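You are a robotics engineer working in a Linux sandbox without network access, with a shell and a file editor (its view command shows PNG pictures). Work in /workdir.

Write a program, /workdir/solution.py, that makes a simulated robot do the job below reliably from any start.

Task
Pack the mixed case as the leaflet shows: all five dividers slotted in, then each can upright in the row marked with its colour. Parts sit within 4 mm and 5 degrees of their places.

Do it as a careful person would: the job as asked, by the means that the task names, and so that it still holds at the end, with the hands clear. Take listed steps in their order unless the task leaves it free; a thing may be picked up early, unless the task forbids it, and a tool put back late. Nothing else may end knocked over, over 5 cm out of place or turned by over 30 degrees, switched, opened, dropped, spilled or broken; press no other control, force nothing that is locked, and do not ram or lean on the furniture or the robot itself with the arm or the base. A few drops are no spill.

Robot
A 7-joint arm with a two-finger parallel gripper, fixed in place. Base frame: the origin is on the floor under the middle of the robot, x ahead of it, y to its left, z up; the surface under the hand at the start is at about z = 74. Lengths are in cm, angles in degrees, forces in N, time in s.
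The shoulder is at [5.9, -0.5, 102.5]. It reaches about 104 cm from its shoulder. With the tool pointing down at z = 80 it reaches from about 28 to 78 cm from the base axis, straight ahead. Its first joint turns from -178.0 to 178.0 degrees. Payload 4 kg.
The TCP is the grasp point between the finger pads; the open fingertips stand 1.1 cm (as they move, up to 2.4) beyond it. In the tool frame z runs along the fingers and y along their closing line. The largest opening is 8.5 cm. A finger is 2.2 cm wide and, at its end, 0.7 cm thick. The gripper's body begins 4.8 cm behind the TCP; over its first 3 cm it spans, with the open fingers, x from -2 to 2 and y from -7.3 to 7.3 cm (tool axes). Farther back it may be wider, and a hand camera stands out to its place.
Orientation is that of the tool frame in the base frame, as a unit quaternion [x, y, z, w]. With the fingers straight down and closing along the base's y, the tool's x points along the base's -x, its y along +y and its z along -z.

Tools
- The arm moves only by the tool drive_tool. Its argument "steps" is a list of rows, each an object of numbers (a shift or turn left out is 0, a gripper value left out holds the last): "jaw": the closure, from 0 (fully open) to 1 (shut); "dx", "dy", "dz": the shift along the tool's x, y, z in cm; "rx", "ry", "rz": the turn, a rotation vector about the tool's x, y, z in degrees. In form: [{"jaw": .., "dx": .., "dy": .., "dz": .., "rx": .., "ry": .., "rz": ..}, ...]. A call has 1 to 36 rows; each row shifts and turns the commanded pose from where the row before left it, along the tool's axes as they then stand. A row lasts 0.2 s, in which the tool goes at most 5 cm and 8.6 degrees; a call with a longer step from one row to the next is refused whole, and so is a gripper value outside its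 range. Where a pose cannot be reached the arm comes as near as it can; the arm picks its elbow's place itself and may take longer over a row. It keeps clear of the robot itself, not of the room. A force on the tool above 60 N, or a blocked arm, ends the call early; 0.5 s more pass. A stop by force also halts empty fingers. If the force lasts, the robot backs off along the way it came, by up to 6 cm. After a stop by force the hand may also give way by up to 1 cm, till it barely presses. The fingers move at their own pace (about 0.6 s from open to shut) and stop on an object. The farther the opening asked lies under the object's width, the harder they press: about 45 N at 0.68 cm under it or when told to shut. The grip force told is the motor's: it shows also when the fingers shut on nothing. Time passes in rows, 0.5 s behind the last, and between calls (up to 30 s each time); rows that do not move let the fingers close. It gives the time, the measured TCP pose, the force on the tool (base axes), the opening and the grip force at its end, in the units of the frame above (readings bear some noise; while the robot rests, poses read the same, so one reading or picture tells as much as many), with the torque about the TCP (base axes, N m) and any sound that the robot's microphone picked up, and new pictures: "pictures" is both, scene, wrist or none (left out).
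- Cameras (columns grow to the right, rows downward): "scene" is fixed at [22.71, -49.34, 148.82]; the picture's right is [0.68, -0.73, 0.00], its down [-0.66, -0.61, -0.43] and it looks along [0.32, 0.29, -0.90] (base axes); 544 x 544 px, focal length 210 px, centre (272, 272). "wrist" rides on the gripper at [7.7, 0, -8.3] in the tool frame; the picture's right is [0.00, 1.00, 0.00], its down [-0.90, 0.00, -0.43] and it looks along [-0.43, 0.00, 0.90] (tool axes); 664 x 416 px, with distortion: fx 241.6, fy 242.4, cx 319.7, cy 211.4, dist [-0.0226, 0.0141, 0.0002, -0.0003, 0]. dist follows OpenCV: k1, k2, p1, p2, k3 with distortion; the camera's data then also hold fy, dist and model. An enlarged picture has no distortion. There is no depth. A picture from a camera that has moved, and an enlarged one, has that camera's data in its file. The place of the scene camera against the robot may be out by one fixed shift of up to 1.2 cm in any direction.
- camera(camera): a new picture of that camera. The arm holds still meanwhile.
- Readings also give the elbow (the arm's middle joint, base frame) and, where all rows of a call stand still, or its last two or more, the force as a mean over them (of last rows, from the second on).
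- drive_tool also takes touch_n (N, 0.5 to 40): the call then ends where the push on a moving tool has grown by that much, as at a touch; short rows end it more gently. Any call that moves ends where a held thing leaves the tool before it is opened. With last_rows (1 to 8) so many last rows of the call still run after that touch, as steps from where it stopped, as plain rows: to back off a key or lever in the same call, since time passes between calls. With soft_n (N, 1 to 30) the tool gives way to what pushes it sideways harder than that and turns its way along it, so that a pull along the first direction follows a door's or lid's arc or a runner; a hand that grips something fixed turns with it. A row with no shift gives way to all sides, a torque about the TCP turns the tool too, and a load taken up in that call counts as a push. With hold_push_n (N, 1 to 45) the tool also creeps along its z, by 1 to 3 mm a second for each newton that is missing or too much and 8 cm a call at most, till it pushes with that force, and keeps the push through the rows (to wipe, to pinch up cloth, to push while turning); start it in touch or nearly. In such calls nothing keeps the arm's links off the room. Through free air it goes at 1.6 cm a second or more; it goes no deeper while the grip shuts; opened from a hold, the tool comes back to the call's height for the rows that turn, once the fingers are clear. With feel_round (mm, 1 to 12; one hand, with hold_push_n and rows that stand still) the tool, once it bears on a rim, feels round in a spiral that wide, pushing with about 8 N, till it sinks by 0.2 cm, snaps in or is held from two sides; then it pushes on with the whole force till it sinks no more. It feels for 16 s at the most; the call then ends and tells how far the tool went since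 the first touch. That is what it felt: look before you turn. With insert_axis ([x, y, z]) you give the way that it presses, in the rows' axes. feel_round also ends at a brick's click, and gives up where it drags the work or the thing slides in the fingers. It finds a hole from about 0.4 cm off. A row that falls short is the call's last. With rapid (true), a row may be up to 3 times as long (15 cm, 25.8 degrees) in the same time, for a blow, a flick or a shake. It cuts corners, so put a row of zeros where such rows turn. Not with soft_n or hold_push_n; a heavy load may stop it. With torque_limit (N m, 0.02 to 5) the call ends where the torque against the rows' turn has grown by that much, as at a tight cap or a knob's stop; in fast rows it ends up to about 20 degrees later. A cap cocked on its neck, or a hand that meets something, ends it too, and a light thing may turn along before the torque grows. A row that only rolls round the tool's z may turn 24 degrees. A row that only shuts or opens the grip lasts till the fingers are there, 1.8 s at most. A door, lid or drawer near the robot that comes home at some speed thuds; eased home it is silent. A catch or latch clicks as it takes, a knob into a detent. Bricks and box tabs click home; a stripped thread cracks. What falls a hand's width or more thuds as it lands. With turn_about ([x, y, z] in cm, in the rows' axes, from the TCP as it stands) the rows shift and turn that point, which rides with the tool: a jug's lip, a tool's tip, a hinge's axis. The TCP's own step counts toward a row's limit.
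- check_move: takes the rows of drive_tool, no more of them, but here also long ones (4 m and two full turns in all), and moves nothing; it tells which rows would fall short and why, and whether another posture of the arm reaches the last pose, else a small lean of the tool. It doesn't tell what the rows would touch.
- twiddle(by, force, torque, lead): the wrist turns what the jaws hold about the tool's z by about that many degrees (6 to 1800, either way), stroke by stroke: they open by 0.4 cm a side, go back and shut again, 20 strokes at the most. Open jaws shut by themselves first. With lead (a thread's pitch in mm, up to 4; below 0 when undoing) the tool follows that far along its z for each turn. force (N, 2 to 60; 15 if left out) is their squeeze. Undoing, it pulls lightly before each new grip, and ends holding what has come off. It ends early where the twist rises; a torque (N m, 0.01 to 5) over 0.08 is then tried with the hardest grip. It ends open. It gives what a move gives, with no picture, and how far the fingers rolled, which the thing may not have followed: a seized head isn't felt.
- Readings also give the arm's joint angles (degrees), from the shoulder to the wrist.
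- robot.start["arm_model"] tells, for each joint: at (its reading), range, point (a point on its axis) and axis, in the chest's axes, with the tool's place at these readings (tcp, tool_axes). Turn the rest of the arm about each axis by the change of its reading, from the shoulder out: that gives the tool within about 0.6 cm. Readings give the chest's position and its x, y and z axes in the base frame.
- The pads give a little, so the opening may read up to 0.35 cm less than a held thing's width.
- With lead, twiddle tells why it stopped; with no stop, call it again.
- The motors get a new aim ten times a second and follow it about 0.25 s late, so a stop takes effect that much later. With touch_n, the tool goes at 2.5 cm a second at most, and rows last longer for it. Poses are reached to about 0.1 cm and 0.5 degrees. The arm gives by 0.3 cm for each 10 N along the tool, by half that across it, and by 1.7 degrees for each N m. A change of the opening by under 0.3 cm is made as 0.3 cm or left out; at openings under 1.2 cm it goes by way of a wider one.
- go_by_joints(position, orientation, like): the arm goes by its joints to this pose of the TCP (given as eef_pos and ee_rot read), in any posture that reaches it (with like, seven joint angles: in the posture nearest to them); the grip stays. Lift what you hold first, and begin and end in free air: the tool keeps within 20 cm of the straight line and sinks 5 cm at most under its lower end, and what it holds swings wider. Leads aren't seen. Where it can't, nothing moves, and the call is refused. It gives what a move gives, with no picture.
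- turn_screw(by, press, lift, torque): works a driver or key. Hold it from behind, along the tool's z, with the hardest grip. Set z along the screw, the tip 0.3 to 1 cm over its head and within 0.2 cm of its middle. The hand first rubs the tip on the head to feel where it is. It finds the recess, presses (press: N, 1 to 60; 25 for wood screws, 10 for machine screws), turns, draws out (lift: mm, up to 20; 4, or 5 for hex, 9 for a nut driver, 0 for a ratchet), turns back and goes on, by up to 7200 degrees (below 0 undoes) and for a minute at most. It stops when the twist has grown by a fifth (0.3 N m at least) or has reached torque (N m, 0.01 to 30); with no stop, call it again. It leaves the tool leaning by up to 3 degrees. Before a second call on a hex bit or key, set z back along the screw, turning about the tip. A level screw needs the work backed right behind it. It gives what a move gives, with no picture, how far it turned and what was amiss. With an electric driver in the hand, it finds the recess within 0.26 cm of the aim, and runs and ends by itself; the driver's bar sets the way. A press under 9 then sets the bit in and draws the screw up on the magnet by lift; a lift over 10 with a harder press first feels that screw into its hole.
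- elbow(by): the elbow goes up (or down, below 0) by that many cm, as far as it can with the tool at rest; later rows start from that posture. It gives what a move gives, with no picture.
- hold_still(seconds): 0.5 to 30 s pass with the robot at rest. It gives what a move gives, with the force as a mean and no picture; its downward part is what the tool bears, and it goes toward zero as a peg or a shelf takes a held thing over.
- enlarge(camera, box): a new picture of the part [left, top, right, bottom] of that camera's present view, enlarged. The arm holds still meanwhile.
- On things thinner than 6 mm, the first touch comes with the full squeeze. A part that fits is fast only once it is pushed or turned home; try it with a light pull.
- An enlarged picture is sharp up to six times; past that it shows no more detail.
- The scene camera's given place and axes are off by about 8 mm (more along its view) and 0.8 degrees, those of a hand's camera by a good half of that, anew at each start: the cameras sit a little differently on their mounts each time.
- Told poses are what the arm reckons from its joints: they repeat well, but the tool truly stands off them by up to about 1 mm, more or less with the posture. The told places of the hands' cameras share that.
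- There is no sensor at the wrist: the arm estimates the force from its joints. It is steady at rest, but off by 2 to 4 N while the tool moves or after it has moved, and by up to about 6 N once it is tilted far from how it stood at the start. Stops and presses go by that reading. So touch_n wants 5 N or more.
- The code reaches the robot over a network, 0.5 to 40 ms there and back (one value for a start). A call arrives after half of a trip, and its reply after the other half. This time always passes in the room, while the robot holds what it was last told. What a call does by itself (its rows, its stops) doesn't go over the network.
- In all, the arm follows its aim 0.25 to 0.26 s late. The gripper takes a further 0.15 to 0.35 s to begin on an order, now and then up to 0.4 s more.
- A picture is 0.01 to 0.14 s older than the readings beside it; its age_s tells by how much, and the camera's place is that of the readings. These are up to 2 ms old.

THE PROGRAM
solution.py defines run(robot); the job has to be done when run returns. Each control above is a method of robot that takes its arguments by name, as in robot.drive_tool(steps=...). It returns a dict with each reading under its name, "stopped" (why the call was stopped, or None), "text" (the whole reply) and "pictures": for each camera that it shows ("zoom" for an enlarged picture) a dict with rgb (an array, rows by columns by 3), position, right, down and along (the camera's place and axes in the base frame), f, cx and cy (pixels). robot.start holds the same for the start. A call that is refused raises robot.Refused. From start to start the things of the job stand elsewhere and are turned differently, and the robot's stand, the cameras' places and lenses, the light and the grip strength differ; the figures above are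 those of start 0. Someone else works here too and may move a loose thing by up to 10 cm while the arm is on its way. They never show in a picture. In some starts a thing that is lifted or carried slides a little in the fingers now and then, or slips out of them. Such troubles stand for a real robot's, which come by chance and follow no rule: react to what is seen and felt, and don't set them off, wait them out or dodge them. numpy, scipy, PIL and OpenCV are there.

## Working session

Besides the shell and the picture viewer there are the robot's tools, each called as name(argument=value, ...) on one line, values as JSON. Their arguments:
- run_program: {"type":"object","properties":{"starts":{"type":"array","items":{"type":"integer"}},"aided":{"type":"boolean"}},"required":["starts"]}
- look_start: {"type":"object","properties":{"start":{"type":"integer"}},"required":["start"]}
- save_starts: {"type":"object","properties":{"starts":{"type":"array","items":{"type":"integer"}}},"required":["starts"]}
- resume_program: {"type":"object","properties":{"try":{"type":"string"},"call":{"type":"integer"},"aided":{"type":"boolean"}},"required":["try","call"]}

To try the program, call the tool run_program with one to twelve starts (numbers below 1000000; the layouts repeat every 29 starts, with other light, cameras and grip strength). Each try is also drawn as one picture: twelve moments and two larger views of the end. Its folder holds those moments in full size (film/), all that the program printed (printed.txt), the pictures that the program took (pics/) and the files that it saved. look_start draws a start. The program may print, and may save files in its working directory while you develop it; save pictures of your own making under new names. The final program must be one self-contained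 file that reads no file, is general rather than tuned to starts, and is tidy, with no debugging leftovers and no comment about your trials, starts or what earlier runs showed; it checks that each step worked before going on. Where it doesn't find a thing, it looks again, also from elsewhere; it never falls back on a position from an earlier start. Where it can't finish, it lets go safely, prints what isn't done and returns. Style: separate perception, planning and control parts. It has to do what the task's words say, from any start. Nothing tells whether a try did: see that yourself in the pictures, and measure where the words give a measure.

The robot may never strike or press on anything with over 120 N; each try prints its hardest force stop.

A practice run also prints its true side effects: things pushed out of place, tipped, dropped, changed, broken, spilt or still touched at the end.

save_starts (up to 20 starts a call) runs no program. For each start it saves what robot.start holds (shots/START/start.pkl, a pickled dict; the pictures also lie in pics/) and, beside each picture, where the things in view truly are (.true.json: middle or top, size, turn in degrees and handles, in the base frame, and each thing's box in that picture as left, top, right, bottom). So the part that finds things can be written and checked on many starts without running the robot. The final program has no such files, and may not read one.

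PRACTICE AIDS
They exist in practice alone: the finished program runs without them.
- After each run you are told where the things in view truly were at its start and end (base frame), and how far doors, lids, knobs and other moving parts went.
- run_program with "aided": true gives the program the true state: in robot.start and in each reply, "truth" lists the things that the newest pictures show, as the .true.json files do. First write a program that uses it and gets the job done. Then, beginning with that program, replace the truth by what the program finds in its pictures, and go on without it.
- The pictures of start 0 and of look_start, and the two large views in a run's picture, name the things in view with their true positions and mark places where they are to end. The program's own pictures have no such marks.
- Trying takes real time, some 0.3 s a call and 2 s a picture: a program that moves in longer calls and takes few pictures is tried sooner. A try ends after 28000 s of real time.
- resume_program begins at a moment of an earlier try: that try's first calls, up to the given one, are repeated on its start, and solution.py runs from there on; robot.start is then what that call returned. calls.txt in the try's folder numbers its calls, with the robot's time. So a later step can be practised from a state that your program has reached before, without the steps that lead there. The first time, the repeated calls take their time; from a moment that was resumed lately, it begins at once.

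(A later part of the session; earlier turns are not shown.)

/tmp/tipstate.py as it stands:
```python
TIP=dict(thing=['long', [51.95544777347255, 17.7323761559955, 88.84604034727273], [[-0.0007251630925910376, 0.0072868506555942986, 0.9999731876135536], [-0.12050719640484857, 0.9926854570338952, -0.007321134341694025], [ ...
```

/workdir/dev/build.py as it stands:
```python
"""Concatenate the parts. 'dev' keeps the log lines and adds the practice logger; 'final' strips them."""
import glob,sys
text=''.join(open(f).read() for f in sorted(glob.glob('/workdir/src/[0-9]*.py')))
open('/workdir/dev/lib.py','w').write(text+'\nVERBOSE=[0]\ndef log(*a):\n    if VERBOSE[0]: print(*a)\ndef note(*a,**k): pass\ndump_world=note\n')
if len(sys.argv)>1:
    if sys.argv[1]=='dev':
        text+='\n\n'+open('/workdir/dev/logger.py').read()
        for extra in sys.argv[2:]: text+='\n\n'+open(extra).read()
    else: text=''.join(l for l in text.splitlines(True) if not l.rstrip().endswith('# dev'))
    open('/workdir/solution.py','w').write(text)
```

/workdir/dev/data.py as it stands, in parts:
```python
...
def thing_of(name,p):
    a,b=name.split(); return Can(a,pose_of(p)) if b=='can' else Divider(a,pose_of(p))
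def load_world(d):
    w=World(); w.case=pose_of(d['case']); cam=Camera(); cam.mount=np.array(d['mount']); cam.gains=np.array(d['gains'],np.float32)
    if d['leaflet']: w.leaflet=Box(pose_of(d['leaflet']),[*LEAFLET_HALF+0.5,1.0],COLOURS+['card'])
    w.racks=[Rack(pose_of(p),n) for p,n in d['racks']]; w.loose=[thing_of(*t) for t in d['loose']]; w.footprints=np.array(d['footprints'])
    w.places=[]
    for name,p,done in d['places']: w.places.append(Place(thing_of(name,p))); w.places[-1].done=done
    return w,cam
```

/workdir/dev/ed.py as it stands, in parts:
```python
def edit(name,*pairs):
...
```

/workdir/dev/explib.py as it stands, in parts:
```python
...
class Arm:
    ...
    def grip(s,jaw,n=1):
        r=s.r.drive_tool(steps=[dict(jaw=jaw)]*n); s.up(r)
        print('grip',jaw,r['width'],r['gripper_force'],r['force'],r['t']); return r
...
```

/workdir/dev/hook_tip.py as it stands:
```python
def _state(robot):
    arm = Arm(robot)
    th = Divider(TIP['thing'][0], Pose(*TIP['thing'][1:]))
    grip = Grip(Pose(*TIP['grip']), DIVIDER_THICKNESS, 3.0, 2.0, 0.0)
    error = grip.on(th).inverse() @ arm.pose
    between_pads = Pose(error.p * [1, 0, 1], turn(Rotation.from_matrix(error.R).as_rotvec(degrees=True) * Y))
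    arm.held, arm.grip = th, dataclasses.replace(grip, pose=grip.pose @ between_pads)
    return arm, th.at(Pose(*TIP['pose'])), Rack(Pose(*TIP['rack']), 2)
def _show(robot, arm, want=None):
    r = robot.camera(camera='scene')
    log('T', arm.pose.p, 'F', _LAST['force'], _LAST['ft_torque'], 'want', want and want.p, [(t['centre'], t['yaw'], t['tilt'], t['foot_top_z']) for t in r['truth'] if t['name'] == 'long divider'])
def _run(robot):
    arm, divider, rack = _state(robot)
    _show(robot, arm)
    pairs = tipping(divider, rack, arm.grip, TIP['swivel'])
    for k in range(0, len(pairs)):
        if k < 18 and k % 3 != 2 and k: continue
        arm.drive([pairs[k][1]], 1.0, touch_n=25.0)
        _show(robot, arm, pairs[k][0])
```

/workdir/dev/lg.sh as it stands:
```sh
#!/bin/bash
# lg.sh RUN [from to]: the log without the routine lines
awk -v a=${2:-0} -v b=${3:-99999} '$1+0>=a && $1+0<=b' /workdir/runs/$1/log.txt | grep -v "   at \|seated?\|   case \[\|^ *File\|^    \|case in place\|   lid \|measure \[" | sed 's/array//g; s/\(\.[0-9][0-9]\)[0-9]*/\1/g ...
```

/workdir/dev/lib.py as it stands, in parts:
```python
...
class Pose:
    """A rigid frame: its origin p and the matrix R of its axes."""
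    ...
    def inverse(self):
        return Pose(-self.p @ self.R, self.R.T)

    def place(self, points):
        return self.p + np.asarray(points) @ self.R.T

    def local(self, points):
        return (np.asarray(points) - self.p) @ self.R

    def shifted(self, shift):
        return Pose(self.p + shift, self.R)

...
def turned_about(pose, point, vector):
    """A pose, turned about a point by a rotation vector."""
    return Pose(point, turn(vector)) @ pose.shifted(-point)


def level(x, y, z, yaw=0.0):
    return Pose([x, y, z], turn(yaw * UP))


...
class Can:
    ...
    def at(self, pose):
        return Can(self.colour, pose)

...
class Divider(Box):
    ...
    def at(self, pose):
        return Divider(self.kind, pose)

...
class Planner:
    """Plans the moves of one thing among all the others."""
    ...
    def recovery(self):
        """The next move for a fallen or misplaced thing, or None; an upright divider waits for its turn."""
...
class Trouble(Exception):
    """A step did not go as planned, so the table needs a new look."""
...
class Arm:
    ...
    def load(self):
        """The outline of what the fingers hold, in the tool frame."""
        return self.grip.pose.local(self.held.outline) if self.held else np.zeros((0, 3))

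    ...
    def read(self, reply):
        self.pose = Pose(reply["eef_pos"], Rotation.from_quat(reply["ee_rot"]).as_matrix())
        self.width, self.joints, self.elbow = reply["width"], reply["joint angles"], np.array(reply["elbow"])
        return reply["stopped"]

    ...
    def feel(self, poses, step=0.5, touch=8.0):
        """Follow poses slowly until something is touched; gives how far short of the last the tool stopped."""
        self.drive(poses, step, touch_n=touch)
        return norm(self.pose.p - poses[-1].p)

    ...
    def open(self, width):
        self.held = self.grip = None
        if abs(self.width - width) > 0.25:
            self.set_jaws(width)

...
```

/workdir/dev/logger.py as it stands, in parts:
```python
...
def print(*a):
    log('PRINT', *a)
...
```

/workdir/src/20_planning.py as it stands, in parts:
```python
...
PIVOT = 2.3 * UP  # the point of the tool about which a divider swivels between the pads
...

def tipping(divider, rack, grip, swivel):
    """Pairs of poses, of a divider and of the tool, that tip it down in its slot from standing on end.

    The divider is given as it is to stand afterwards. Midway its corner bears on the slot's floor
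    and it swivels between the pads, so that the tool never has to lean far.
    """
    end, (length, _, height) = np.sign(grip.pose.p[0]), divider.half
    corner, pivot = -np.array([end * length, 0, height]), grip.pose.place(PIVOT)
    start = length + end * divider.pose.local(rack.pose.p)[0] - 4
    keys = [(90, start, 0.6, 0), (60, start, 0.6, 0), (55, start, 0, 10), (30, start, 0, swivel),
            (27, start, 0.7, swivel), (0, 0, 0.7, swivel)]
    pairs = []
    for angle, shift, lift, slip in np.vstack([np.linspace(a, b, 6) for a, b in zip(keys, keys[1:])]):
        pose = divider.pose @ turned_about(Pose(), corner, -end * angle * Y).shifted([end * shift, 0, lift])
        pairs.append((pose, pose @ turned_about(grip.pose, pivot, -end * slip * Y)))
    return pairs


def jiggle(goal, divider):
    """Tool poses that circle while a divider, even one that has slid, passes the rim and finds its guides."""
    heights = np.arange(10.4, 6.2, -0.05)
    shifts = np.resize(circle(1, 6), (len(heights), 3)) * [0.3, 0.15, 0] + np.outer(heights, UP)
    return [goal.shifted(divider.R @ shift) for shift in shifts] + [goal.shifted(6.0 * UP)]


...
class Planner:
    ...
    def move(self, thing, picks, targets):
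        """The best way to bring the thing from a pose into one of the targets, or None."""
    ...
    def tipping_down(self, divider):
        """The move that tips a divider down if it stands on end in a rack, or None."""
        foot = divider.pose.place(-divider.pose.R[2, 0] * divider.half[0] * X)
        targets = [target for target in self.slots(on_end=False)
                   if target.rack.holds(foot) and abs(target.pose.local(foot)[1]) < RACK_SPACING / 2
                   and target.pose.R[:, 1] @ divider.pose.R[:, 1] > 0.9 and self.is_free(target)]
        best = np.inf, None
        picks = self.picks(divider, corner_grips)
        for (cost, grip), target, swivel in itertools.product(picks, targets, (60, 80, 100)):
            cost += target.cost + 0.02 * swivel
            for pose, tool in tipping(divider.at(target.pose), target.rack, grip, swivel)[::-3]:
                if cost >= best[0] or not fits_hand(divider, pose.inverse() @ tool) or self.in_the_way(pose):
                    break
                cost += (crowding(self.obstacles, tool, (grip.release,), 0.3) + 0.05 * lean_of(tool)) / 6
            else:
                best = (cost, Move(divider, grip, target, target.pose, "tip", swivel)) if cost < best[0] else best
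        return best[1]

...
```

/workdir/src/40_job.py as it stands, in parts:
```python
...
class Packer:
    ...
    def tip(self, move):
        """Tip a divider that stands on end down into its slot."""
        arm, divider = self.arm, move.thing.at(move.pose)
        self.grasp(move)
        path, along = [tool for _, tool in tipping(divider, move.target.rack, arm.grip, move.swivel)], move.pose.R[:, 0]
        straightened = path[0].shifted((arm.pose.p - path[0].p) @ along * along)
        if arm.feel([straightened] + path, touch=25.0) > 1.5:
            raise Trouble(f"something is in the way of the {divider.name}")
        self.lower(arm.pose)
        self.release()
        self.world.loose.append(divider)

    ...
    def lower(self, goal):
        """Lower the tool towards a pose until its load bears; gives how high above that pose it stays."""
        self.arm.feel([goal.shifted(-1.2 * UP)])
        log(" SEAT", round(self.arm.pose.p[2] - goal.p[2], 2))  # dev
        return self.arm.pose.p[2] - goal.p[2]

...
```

```bash
cd /workdir/dev && W=200 ./lg.sh 029_start134 0 215 | head -50; cat > tr.py <<'EOF'
import json,sys
D=json.load(open(f'/workdir/runs/{sys.argv[1]}/data.json')); last=None
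for d in D:
    if d.get('truth'):
        L=[(t['centre'],t['yaw'],t['tilt']) for t in d['truth'] if t['name']==sys.argv[2]+' divider']
        if L and L!=last: print(d['n'],L); last=L
print('F',[(d['n'],[round(x) for x in d['force']]) for d in D if 'force' in d and 'tip' in d['by'] and 'grasp' not in d['by']])
EOF
python3 tr.py 029_start134 long
```

```text
 0 RIGHT long divider [51.91 17.61 88.95]
 10 ends [0.16, 0.06]
 10 examine long divider 0.26 [52.09 18.61 88.91] yaw 90 tilt 90 4
 14 rack 0.86 [-0.01 -0.16 0. ] -0.47
 14 pick tip long divider [52.09 18.61 88.91] grip [13.25 -0. 1.3 ] 0.3 3.0 False 0.0 tool (([-4.04, -0.02, 0. ]), 0.21) -> [54.39 17.43 78.3 ] [0. 0. 1.] (([ -0.36, -90. , 0. ]), -0.23)
 19 grip 0.28
 23 SEAT -1.01
 26 FILL long divider [ 0. -3.6]
 31 pick carry long divider [55.04 17.34 78.3 ] grip [0. 0. 2.94] 0.3 2.0 False 0.0 tool (([ 0., -0., 0.]), -0.18) -> [53.08 -2.01 77.9 ] [0. 0. 1.] (([ 0., -0., 0.]), -89.90)
 36 grip 0.28
 43 SEAT 0.06
 51 FILL long divider [0. 3.6]
 55 PRINT Looking again: the long divider is not where it was seen.
 81 survey [49.46 -1.69] 90.31 [-0.17 0.01 1.04 0.36 -0.31 0.04] [88.38 2.28 86.86] [1, 0, 0, 0, 0] strays [] missing []
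 81 FILL long divider [0. 3.6]
 85 pick carry long divider [62.8 20.91 78.3 ] grip [-2.63 0. 2.85] 0.3 2.0 False 1.2 tool (([ -0.1, -15. , 0. ]), -0.38) -> [45.86 -1.71 77.9 ] [0. 0. 1.] (([-15. , -0.08, 0. ]), -89.69)
 90 grip 0.28
 97 SEAT 0.06
105 ENOUGH
105 END 443.6 cpu 10 pics 30
4 [([51.9, 21.0, 78.3], -1.0, 0), ([51.9, 18.4, 88.9], 90.0, 90)]
29 [([62.8, 20.7, 78.3], 0.0, 0), ([54.7, 17.3, 78.3], 180.0, 3)]
39 [([62.9, 20.9, 78.3], 0.0, 0), ([53.0, -1.7, 88.7], 90.0, 3)]
49 [([62.9, 20.9, 78.3], 0.0, 0), ([53.1, -1.6, 77.9], 90.0, 0)]
93 [([45.8, -1.7, 88.8], -90.0, 0), ([53.1, -1.6, 77.9], 90.0, 0)]
103 [([45.9, -1.7, 77.9], -90.0, 0), ([53.0, -1.6, 77.9], 90.0, 0)]
F [(20, [0, 1, 1]), (21, [-2, 3, 6]), (22, [-1, 1, 0]), (23, [-1, 1, 6]), (24, [0, 0, -1]), (25, [-1, 2, -3]), (26, [0, 0, -2])]
```

```bash
cd /workdir/dev && head -3 ../runs/029_start134/calls.txt; sed -n 17,22p ../runs/029_start134/calls.txt; wc -l ../runs/029_start134/calls.txt; cat > t70.py <<'EOF'
from data import *
D=load('029_start134')
d=[x for x in D if x.get('note')=='examine' and x['n']==10][0]
w,cam=load_world(d); th=thing_of(d['thing'],d['pose']); w.loose.append(th)
mv=Planner(w,th).recovery()
r=mv.target.rack; r0=r.pose; 
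print(mv.way,mv.swivel,mv.grip.pose.p,mv.pose.p,r.pose.p,r.pose.yaw)
c=level(*r0.p[:2],0,0)@level(-0.01,-0.16,0,-0.47)@level(*r0.p[:2],0,0).inverse()
pose=level(54.39,17.43,78.3,mv.pose.yaw-0.47)
L=lambda t:[x.tolist() if hasattr(x,'tolist') else x for x in t]
rp=c@r0
open('/tmp/tipstate.py','w').write(f"TIP=dict(thing={L((th.kind,th.pose.p,th.pose.R))},grip={L((mv.grip.pose.p,mv.grip.pose.R))},pose={L((pose.p,pose.R))},rack={L((rp.p,rp.R))},swivel={mv.swivel})\n")
EOF
python3 t70.py; python3 - <<'EOF'
s=open('hook_tip.py').read()
s=s.replace("    for k in range(0, len(pairs)):","""    along = divider.pose.R[:, 0]; first = pairs[0][1]
    arm.feel([first.shifted((arm.pose.p - first.p) @ along * along)], touch=25.0); _show(robot, arm)
    for k in range(0, len(pairs)):""").replace("if k < 18 and k % 3 != 2 and k: continue","if k < 24 and k % 3 != 2 and k: continue")
open('hook_tip.py','w').write(s)
EOF
python3 build.py dev /tmp/tipstate.py hook_tip.py
```

```text
1 0.9 s drive_tool
2 13.5 s go_by_joints
3 14.3 s drive_tool
17 29.1 s drive_tool
18 29.1 s camera
19 32.6 s drive_tool
20 32.6 s camera
21 34.8 s drive_tool
22 34.8 s camera
215 ../runs/029_start134/calls.txt
tip 80 [13.25 -0.    1.3 ] [54.41 17.62 78.3 ] [51.91 19.31 74.  ] 0.2180444030476137
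```

resume_program(try="029_start134", call=129, aided=true)

```text
start 134: the program ran to its end; ended at 278 s after 33 calls; force stops 0; side effects: mc long is still touched; picture: runs/030_start134/film.png
truly, at the start (base frame, cm): can case middle [49.5, -2.0, 77.9], turned -90.0 degrees; long divider middle [51.9, 20.9, 78.3], turned 0.0 degrees; long divider middle [51.9, 17.5, 78.3], turned 0.0 degrees; short divider middle [48.0, -22.2, 78.3], turned -3.0 degrees; short divider middle [47.9, -25.6, 78.3], turned -3.0 degrees; short divider middle [47.7, -29.0, 78.3], turned -3.0 degrees; pale ale can middle [39.0, 38.7, 81.8], turned 80.0 degrees; pale ale can middle [65.6, 39.1, 81.8], turned 160.0 degrees; pale ale can middle [66.2, 27.5, 81.8], turned -102.0 degrees; lager can middle [49.5, 44.7, 81.8], turned 158.0 degrees; lager can middle [53.4, 31.4, 81.8], turned -143.0 degrees; lager can middle [69.9, -0.6, 81.8], turned -149.0 degrees; red ale can middle [40.1, -38.3, 81.8], turned -95.0 degrees; red ale can middle [55.7, -41.3, 81.8], turned -159.0 degrees; red ale can middle [65.9, -10.7, 81.8], turned -89.0 degrees; stout can middle [43.4, -50.9, 81.8], turned 165.0 degrees
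truly, at the end (base frame, cm): can case middle [49.5, -2.0, 77.9], turned -90.0 degrees; long divider middle [53.2, 20.9, 78.3], turned 0.0 degrees; long divider middle [54.2, 17.4, 79.3], turned 180.0 degrees; short divider middle [48.0, -22.2, 78.3], turned -3.0 degrees; short divider middle [47.9, -25.6, 78.3], turned -3.0 degrees; short divider middle [47.7, -29.0, 78.3], turned -3.0 degrees; pale ale can middle [39.0, 38.7, 81.8], turned 80.0 degrees; pale ale can middle [65.6, 39.1, 81.8], turned 160.0 degrees; pale ale can middle [66.2, 27.5, 81.8], turned -102.0 degrees; lager can middle [49.5, 44.7, 81.8], turned 158.0 degrees; lager can middle [53.4, 31.4, 81.8], turned -143.0 degrees; lager can middle [69.9, -0.6, 81.8], turned -149.0 degrees; red ale can middle [40.1, -38.3, 81.8], turned -95.0 degrees; red ale can middle [55.7, -41.3, 81.8], turned -159.0 degrees; red ale can middle [65.9, -10.7, 81.8], turned -89.0 degrees; stout can middle [43.4, -50.9, 81.8], turned 165.0 degrees
```

```bash
cd /workdir && grep " T " runs/030_start134/log.txt | sed 's/  */ /g' | cut -c1-260
```

```text
 1 T [ 53.38 19.57 102.14] F [-1.3, 1.2, -0.5] [-0.3, -0.15, 0.1] want None [([51.9, 21.2, 78.3], 0.0, 0, [74.8, 81.8]), ([51.9, 18.7, 88.9], 90.0, 90, [74.8, 103.1])]
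 3 T [ 53.37 17.47 102.86] F [-0.2, 1.6, -0.6] [-0.2, 0.2, 0.06] want None [([51.9, 21.0, 78.3], 0.0, 0, [74.8, 81.8]), ([51.9, 17.5, 89.6], -150.0, 90, [75.5, 103.8])]
 5 T [ 60.58 17.39 102.75] F [-0.5, 1.9, -0.2] [-0.44, -0.03, 0.09] want [59.39 17.41 89.55] [([52.0, 20.9, 78.3], 0.0, 0, [74.8, 81.8]), ([59.1, 17.4, 89.5], 111.0, 90, [75.4, 103.7])]
 7 T [ 54.96 17.48 103.27] F [0.9, 1.7, -2.1] [-0.06, 0.12, 0.01] want [56.37 17.42 89.97] [([51.9, 21.1, 78.3], 1.0, 0, [74.8, 81.8]), ([56.1, 17.6, 90.0], -179.0, 78, [75.5, 104.6])]
 9 T [ 46.27 17.52 101.55] F [1.3, -1.1, -3.6] [0.53, -0.18, 0.08] want [51.84 17.44 89.4 ] [([52.0, 20.9, 78.3], -1.0, 0, [74.8, 81.8]), ([51.6, 17.5, 89.4], 179.0, 60, [75.4, 103.4])]
 11 T [ 45.62 17.36 101.05] F [0.8, -0.5, -2.6] [0.43, -0.08, 0.11] want [51.36 17.44 89.01] [([52.0, 20.9, 78.3], -1.0, 0, [74.8, 81.8]), ([50.5, 17.4, 88.7], 180.0, 62, [74.6, 102.8])]
 13 T [ 44.61 17.57 100.69] F [1.6, -0.9, 6.1] [0.26, -0.6, 0.04] want [50.64 17.45 88.4 ] [([51.9, 20.9, 78.3], -1.0, 0, [74.8, 81.8]), ([49.9, 17.5, 88.5], 179.0, 60, [74.5, 102.5])]
 15 T [40.91 17.48 98.41] F [-4.6, 0.7, 12.0] [-0.1, -0.53, 0.15] want [48.36 17.46 87.28] [([52.0, 20.9, 78.3], -1.0, 0, [74.8, 81.8]), ([47.4, 17.5, 87.4], 180.0, 49, [74.5, 100.3])]
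 17 T [37.36 17.43 93.4 ] F [-0.8, 2.0, 7.0] [-0.3, -0.67, 0.3] want [45.38 17.47 84.91] [([53.2, 20.9, 78.3], 0.0, 0, [74.8, 81.8]), ([45.3, 17.4, 85.0], -180.0, 32, [74.6, 95.4])]
 19 T [36.86 17.46 93.33] F [0.5, 2.4, 1.6] [-0.4, 0.02, 0.27] want [45.17 17.47 84.96] [([53.2, 20.9, 78.3], 0.0, 0, [74.8, 81.8]), ([44.8, 17.4, 84.9], 180.0, 31, [74.6, 95.3])]
 21 T [36.37 17.53 93.38] F [0.4, 2.1, 0.4] [-0.31, 0.15, 0.19] want [44.87 17.47 85.04] [([53.2, 20.8, 78.3], 0.0, 0, [74.8, 81.8]), ([44.8, 17.5, 85.5], 180.0, 28, [75.8, 95.2])]
 23 T [36.37 17.52 93.36] F [-0.7, 2.1, 0.2] [-0.38, -0.08, 0.21] want [44.87 17.47 85.04] [([53.2, 20.8, 78.3], 0.0, 0, [74.8, 81.8]), ([44.9, 17.5, 85.5], 180.0, 28, [75.9, 95.2])]
 25 T [37.32 17.53 91.4 ] F [0.2, 2.0, 0.7] [-0.35, -0.02, 0.23] want [46.55 17.46 83.96] [([53.2, 20.8, 78.3], 0.0, 0, [74.8, 81.8]), ([46.5, 17.4, 84.4], 180.0, 22, [75.8, 93.0])]
 27 T [38.4 17.53 89.46] F [1.0, 1.1, 0.1] [-0.35, 0.11, 0.16] want [48.34 17.46 82.81] [([53.2, 20.8, 78.3], 0.0, 0, [74.8, 81.8]), ([48.2, 17.5, 83.3], 180.0, 17, [75.7, 90.8])]
 29 T [39.69 17.42 87.2 ] F [-1.4, 1.9, 0.6] [-0.33, -0.23, 0.23] want [50.24 17.45 81.59] [([53.2, 20.8, 78.3], 0.0, 0, [74.8, 81.8]), ([50.0, 17.4, 82.0], 180.0, 12, [75.6, 88.3])]
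 31 T [41.3 17.51 84.97] F [-1.0, 1.7, -1.2] [-0.29, -0.07, 0.19] want [52.25 17.44 80.32] [([53.2, 20.9, 78.3], 0.0, 0, [74.8, 81.8]), ([52.1, 17.5, 80.8], 180.0, 6, [75.7, 85.8])]
 33 T [43.07 17.46 82.56] F [-0.6, 1.3, -0.6] [-0.11, 0.04, 0.18] want [54.39 17.43 79. ] [([53.2, 20.9, 78.3], 0.0, 0, [74.8, 81.8]), ([54.2, 17.4, 79.3], 180.0, 1, [75.6, 83.1])]
```

```bash
cd /workdir/dev && cat > tmp_e.py <<'EOF'
from ed import edit
edit('20_planning.py',
(("def tipping(divider, rack, grip, swivel):","def jiggle"),'''def tipping(divider, rack, grip, swivel):
    """The legs of a path that tips a divider down in its slot from standing on end, as its poses and the tool's.

    The divider is given as it is to stand afterwards. Midway its corner bears on the slot's floor
    and it swivels between the pads, so that the tool never has to lean far.
    """
    end, (length, _, height) = np.sign(grip.pose.p[0]), divider.half
    corner, pivot = -np.array([end * length, 0, height]), grip.pose.place(PIVOT)
    start = length + end * divider.pose.local(rack.pose.p)[0] - 4
    keys = [(90, start, 0.6, 0), (60, start, 0.6, 0), (55, start, 0, 10), (30, start, 0, swivel),
            (27, start, 0.7, swivel), (0, 0, 0.7, swivel)]

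    def poses(angle, shift, lift, slip):
        pose = divider.pose @ turned_about(Pose(), corner, -end * angle * Y).shifted([end * shift, 0, lift])
        return pose, pose @ turned_about(grip.pose, pivot, -end * slip * Y)

    return [[poses(*key) for key in np.linspace(a, b, 6)] for a, b in zip(keys, keys[1:])]


'''),
("""            for pose, tool in tipping(divider.at(target.pose), target.rack, grip, swivel)[::-3]:
""","""            for pose, tool in sum(tipping(divider.at(target.pose), target.rack, grip, swivel), [])[::-3]:
"""))
edit('40_job.py',
(("        path, along = [tool for _, tool in tipping(","        self.lower(arm.pose)\n"),'''        legs = [[tool for _, tool in leg] for leg in tipping(divider, move.target.rack, arm.grip, move.swivel)]
        first, along = legs[0][0], move.pose.R[:, 0]
        straightened = first.shifted((arm.pose.p - first.p) @ along * along)
        for leg in [[straightened]] + legs:
            if arm.feel(leg, touch=25.0) > 1.5:
                raise Trouble(f"something is in the way of the {divider.name}")
'''))
EOF
python3 tmp_e.py; python3 mkstate.py 027_start134 110 2 && python3 build.py dev /tmp/state.py
```

```text
right ['short divider', 'long divider', 'long divider']
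```

resume_program(try="027_start134", call=110, aided=true)

```text
start 134: the program ran to its end; ended at 395 s after 80 calls; force stops 0; side effects: none; picture: runs/031_start134/film.png
truly, at the start (base frame, cm): can case middle [49.5, -2.0, 77.9], turned -90.0 degrees; long divider middle [51.9, 20.9, 78.3], turned 0.0 degrees; long divider middle [51.9, 17.5, 78.3], turned 0.0 degrees; short divider middle [48.0, -22.2, 78.3], turned -3.0 degrees; short divider middle [47.9, -25.6, 78.3], turned -3.0 degrees; short divider middle [47.7, -29.0, 78.3], turned -3.0 degrees; pale ale can middle [39.0, 38.7, 81.8], turned 80.0 degrees; pale ale can middle [65.6, 39.1, 81.8], turned 160.0 degrees; pale ale can middle [66.2, 27.5, 81.8], turned -102.0 degrees; lager can middle [49.5, 44.7, 81.8], turned 158.0 degrees; lager can middle [53.4, 31.4, 81.8], turned -143.0 degrees; lager can middle [69.9, -0.6, 81.8], turned -149.0 degrees; red ale can middle [40.1, -38.3, 81.8], turned -95.0 degrees; red ale can middle [55.7, -41.3, 81.8], turned -159.0 degrees; red ale can middle [65.9, -10.7, 81.8], turned -89.0 degrees; stout can middle [43.4, -50.9, 81.8], turned 165.0 degrees
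truly, at the end (base frame, cm): can case middle [49.4, -1.9, 77.9], turned -90.0 degrees; long divider middle [45.9, -1.9, 77.9], turned -90.0 degrees; long divider middle [53.0, -1.9, 77.9], turned 90.0 degrees; short divider middle [48.0, -22.2, 78.3], turned -3.0 degrees; short divider middle [47.9, -25.6, 78.3], turned -3.0 degrees; short divider middle [47.7, -29.0, 78.3], turned -3.0 degrees; pale ale can middle [39.0, 38.7, 81.8], turned 80.0 degrees; pale ale can middle [65.6, 39.1, 81.8], turned 160.0 degrees; pale ale can middle [66.2, 27.5, 81.8], turned -102.0 degrees; lager can middle [49.5, 44.7, 81.8], turned 158.0 degrees; lager can middle [53.4, 31.4, 81.8], turned -143.0 degrees; lager can middle [69.9, -0.6, 81.8], turned -149.0 degrees; red ale can middle [40.1, -38.3, 81.8], turned -95.0 degrees; red ale can middle [55.7, -41.3, 81.8], turned -159.0 degrees; red ale can middle [65.9, -10.7, 81.8], turned -89.0 degrees; stout can middle [43.4, -50.9, 81.8], turned 165.0 degrees
```

```bash
cd /workdir/dev && W=200 ./lg.sh 031_start134 0 215 | head -50; python3 tr.py 031_start134 long
```

```text
 0 RIGHT long divider [51.91 17.61 88.95]
 10 ends [0.2, 0.06]
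 10 examine long divider 0.31 [51.97 18.54 88.92] yaw -90 tilt 90 4
 14 rack 0.86 [-0.01 -0.16 0. ] -0.39
 14 pick tip long divider [51.97 18.54 88.92] grip [-13.25 0. 1.3 ] 0.3 3.0 False 0.0 tool (([-3.78, -0.01, 0. ]), 0.21) -> [54.39 17.43 78.3 ] [0. 0. 1.] (([ -0.23, -90. , 0. ]), -0.14)
 19 grip 0.28
 27 SEAT -1.15
 30 FILL long divider [ 0. -3.6]
 35 pick carry long divider [54.34 17.49 78.3 ] grip [0. 0. 2.94] 0.3 2.0 False 0.0 tool (([ 0., -0., 0.]), -0.36) -> [53.08 -2.01 77.9 ] [0. 0. 1.] (([ 0., -0., 0.]), -89.90)
 40 grip 0.28
 47 SEAT 0.03
 55 FILL long divider [0. 3.6]
 59 pick carry long divider [53. 20.99 78.3 ] grip [0. 0. 2.94] 0.3 2.0 False 0.0 tool (([ 0., -0., 0.]), -0.40) -> [45.86 -2.02 77.9 ] [0. 0. 1.] (([ 0., -0., 0.]), -89.94)
 65 grip 0.28
 72 SEAT 0.02
 80 ENOUGH
 80 END 394.7 cpu 4 pics 16
4 [([51.9, 21.0, 78.3], -1.0, 0), ([51.9, 18.4, 88.9], 90.0, 90)]
33 [([52.9, 20.9, 78.3], 0.0, 0), ([54.3, 17.5, 78.3], 180.0, 0)]
43 [([52.9, 20.9, 78.3], 0.0, 0), ([53.0, -2.0, 88.8], 90.0, 0)]
53 [([52.9, 20.9, 78.3], 0.0, 0), ([53.0, -2.0, 77.9], 90.0, 0)]
68 [([45.7, -1.9, 88.8], -90.0, 0), ([53.0, -2.0, 77.9], 90.0, 0)]
78 [([45.9, -1.9, 77.9], -90.0, 0), ([53.0, -1.9, 77.9], 90.0, 0)]
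F [(20, [0, 2, -1]), (21, [0, 0, -3]), (22, [2, -1, -3]), (23, [1, -1, 5]), (24, [-2, 2, 7]), (25, [0, 2, 2]), (26, [0, 2, -1]), (27, [-1, 0, 1]), (28, [-1, 1, -2]), (29, [1, 0, -2]), (30, [-1, 0, -2])]
```

```bash
cd /workdir/dev && cat hook_drop.py; cat /tmp/cfg.py 2>/dev/null; cp -r ../src src_v7
```

```text
# ---- forced drops (practice only) ----
import random as _random
CAP[:] = [1500, 2100]
_S = {}
def _frames():
    f = _sys._getframe(); out = {}
    while f: out.setdefault(f.f_code.co_name, f); f = f.f_back
    return out
def _drop(spy, name, k):
    if not _S:
        seed = int(abs(spy.start['eef_pos'][0] * 100 + spy.start['eef_pos'][1] * 7700)) + SEED
        _S.update(r=_random.Random(seed), seen=None, count=0); _S['mode'] = MODE or _S['r'].choice(['div', 'can']); log('MODE', _S['mode'])
    F = _frames()
    if _S['mode'] == 'div' and 'read_labels' in F: raise SystemError('dividers done')
    if 'fill' in F and sum(p.done for p in F['fill'].f_locals['world'].places) >= 5 + CANS: raise SystemError('cans done')
    if name != 'drive_tool' or 'carry' not in F or 'pack' not in F or _S['seen'] is F['carry']: return
    _S['seen'] = F['carry']; arm = F['carry'].f_locals['arm']; r = _S['r']
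    if isinstance(arm.held, Can) != (_S['mode'] == 'can') or r.random() > CHANCE or _S['count'] >= MOST: return
    _S['count'] += 1
    rows = [dict(x) for x in k['steps']]; n = min(int(len(rows) * r.random() ** POWER), len(rows) - 1)
    rows = rows[:n + 3]; rows[n]['jaw'] = 1 - (arm.width + 1.0) / 8.5
    reply = spy.r.drive_tool(steps=rows); spy.r.hold_still(seconds=0.5)
    log('DROP', arm.held.name, 'row', n, 'of', len(k['steps']), reply['eef_pos'])
    return dict(steps=[{'jaw': 1.0}])
HOOKS.append(_drop)
SEED, MODE, CHANCE, MOST, CANS, POWER = 2, 'div', 0.55, 3, 5, 3.0
```

```bash
cd /workdir/dev && echo "SEED, MODE, CHANCE, MOST, CANS, POWER = 5, 'div', 0.45, 1, 5, 1.0; CAP[:] = [700, 1500]" > /tmp/cfg.py && python3 build.py dev /tmp/cfg.py hook_drop.py && python3 - <<'EOF'
s=open('/workdir/solution.py').read()
s=s.replace("CAP[:] = [1500, 2100]","CAP[:] = [700, 1500]")
open('/workdir/solution.py','w').write(s)
EOF
```

```text
(no output)
```

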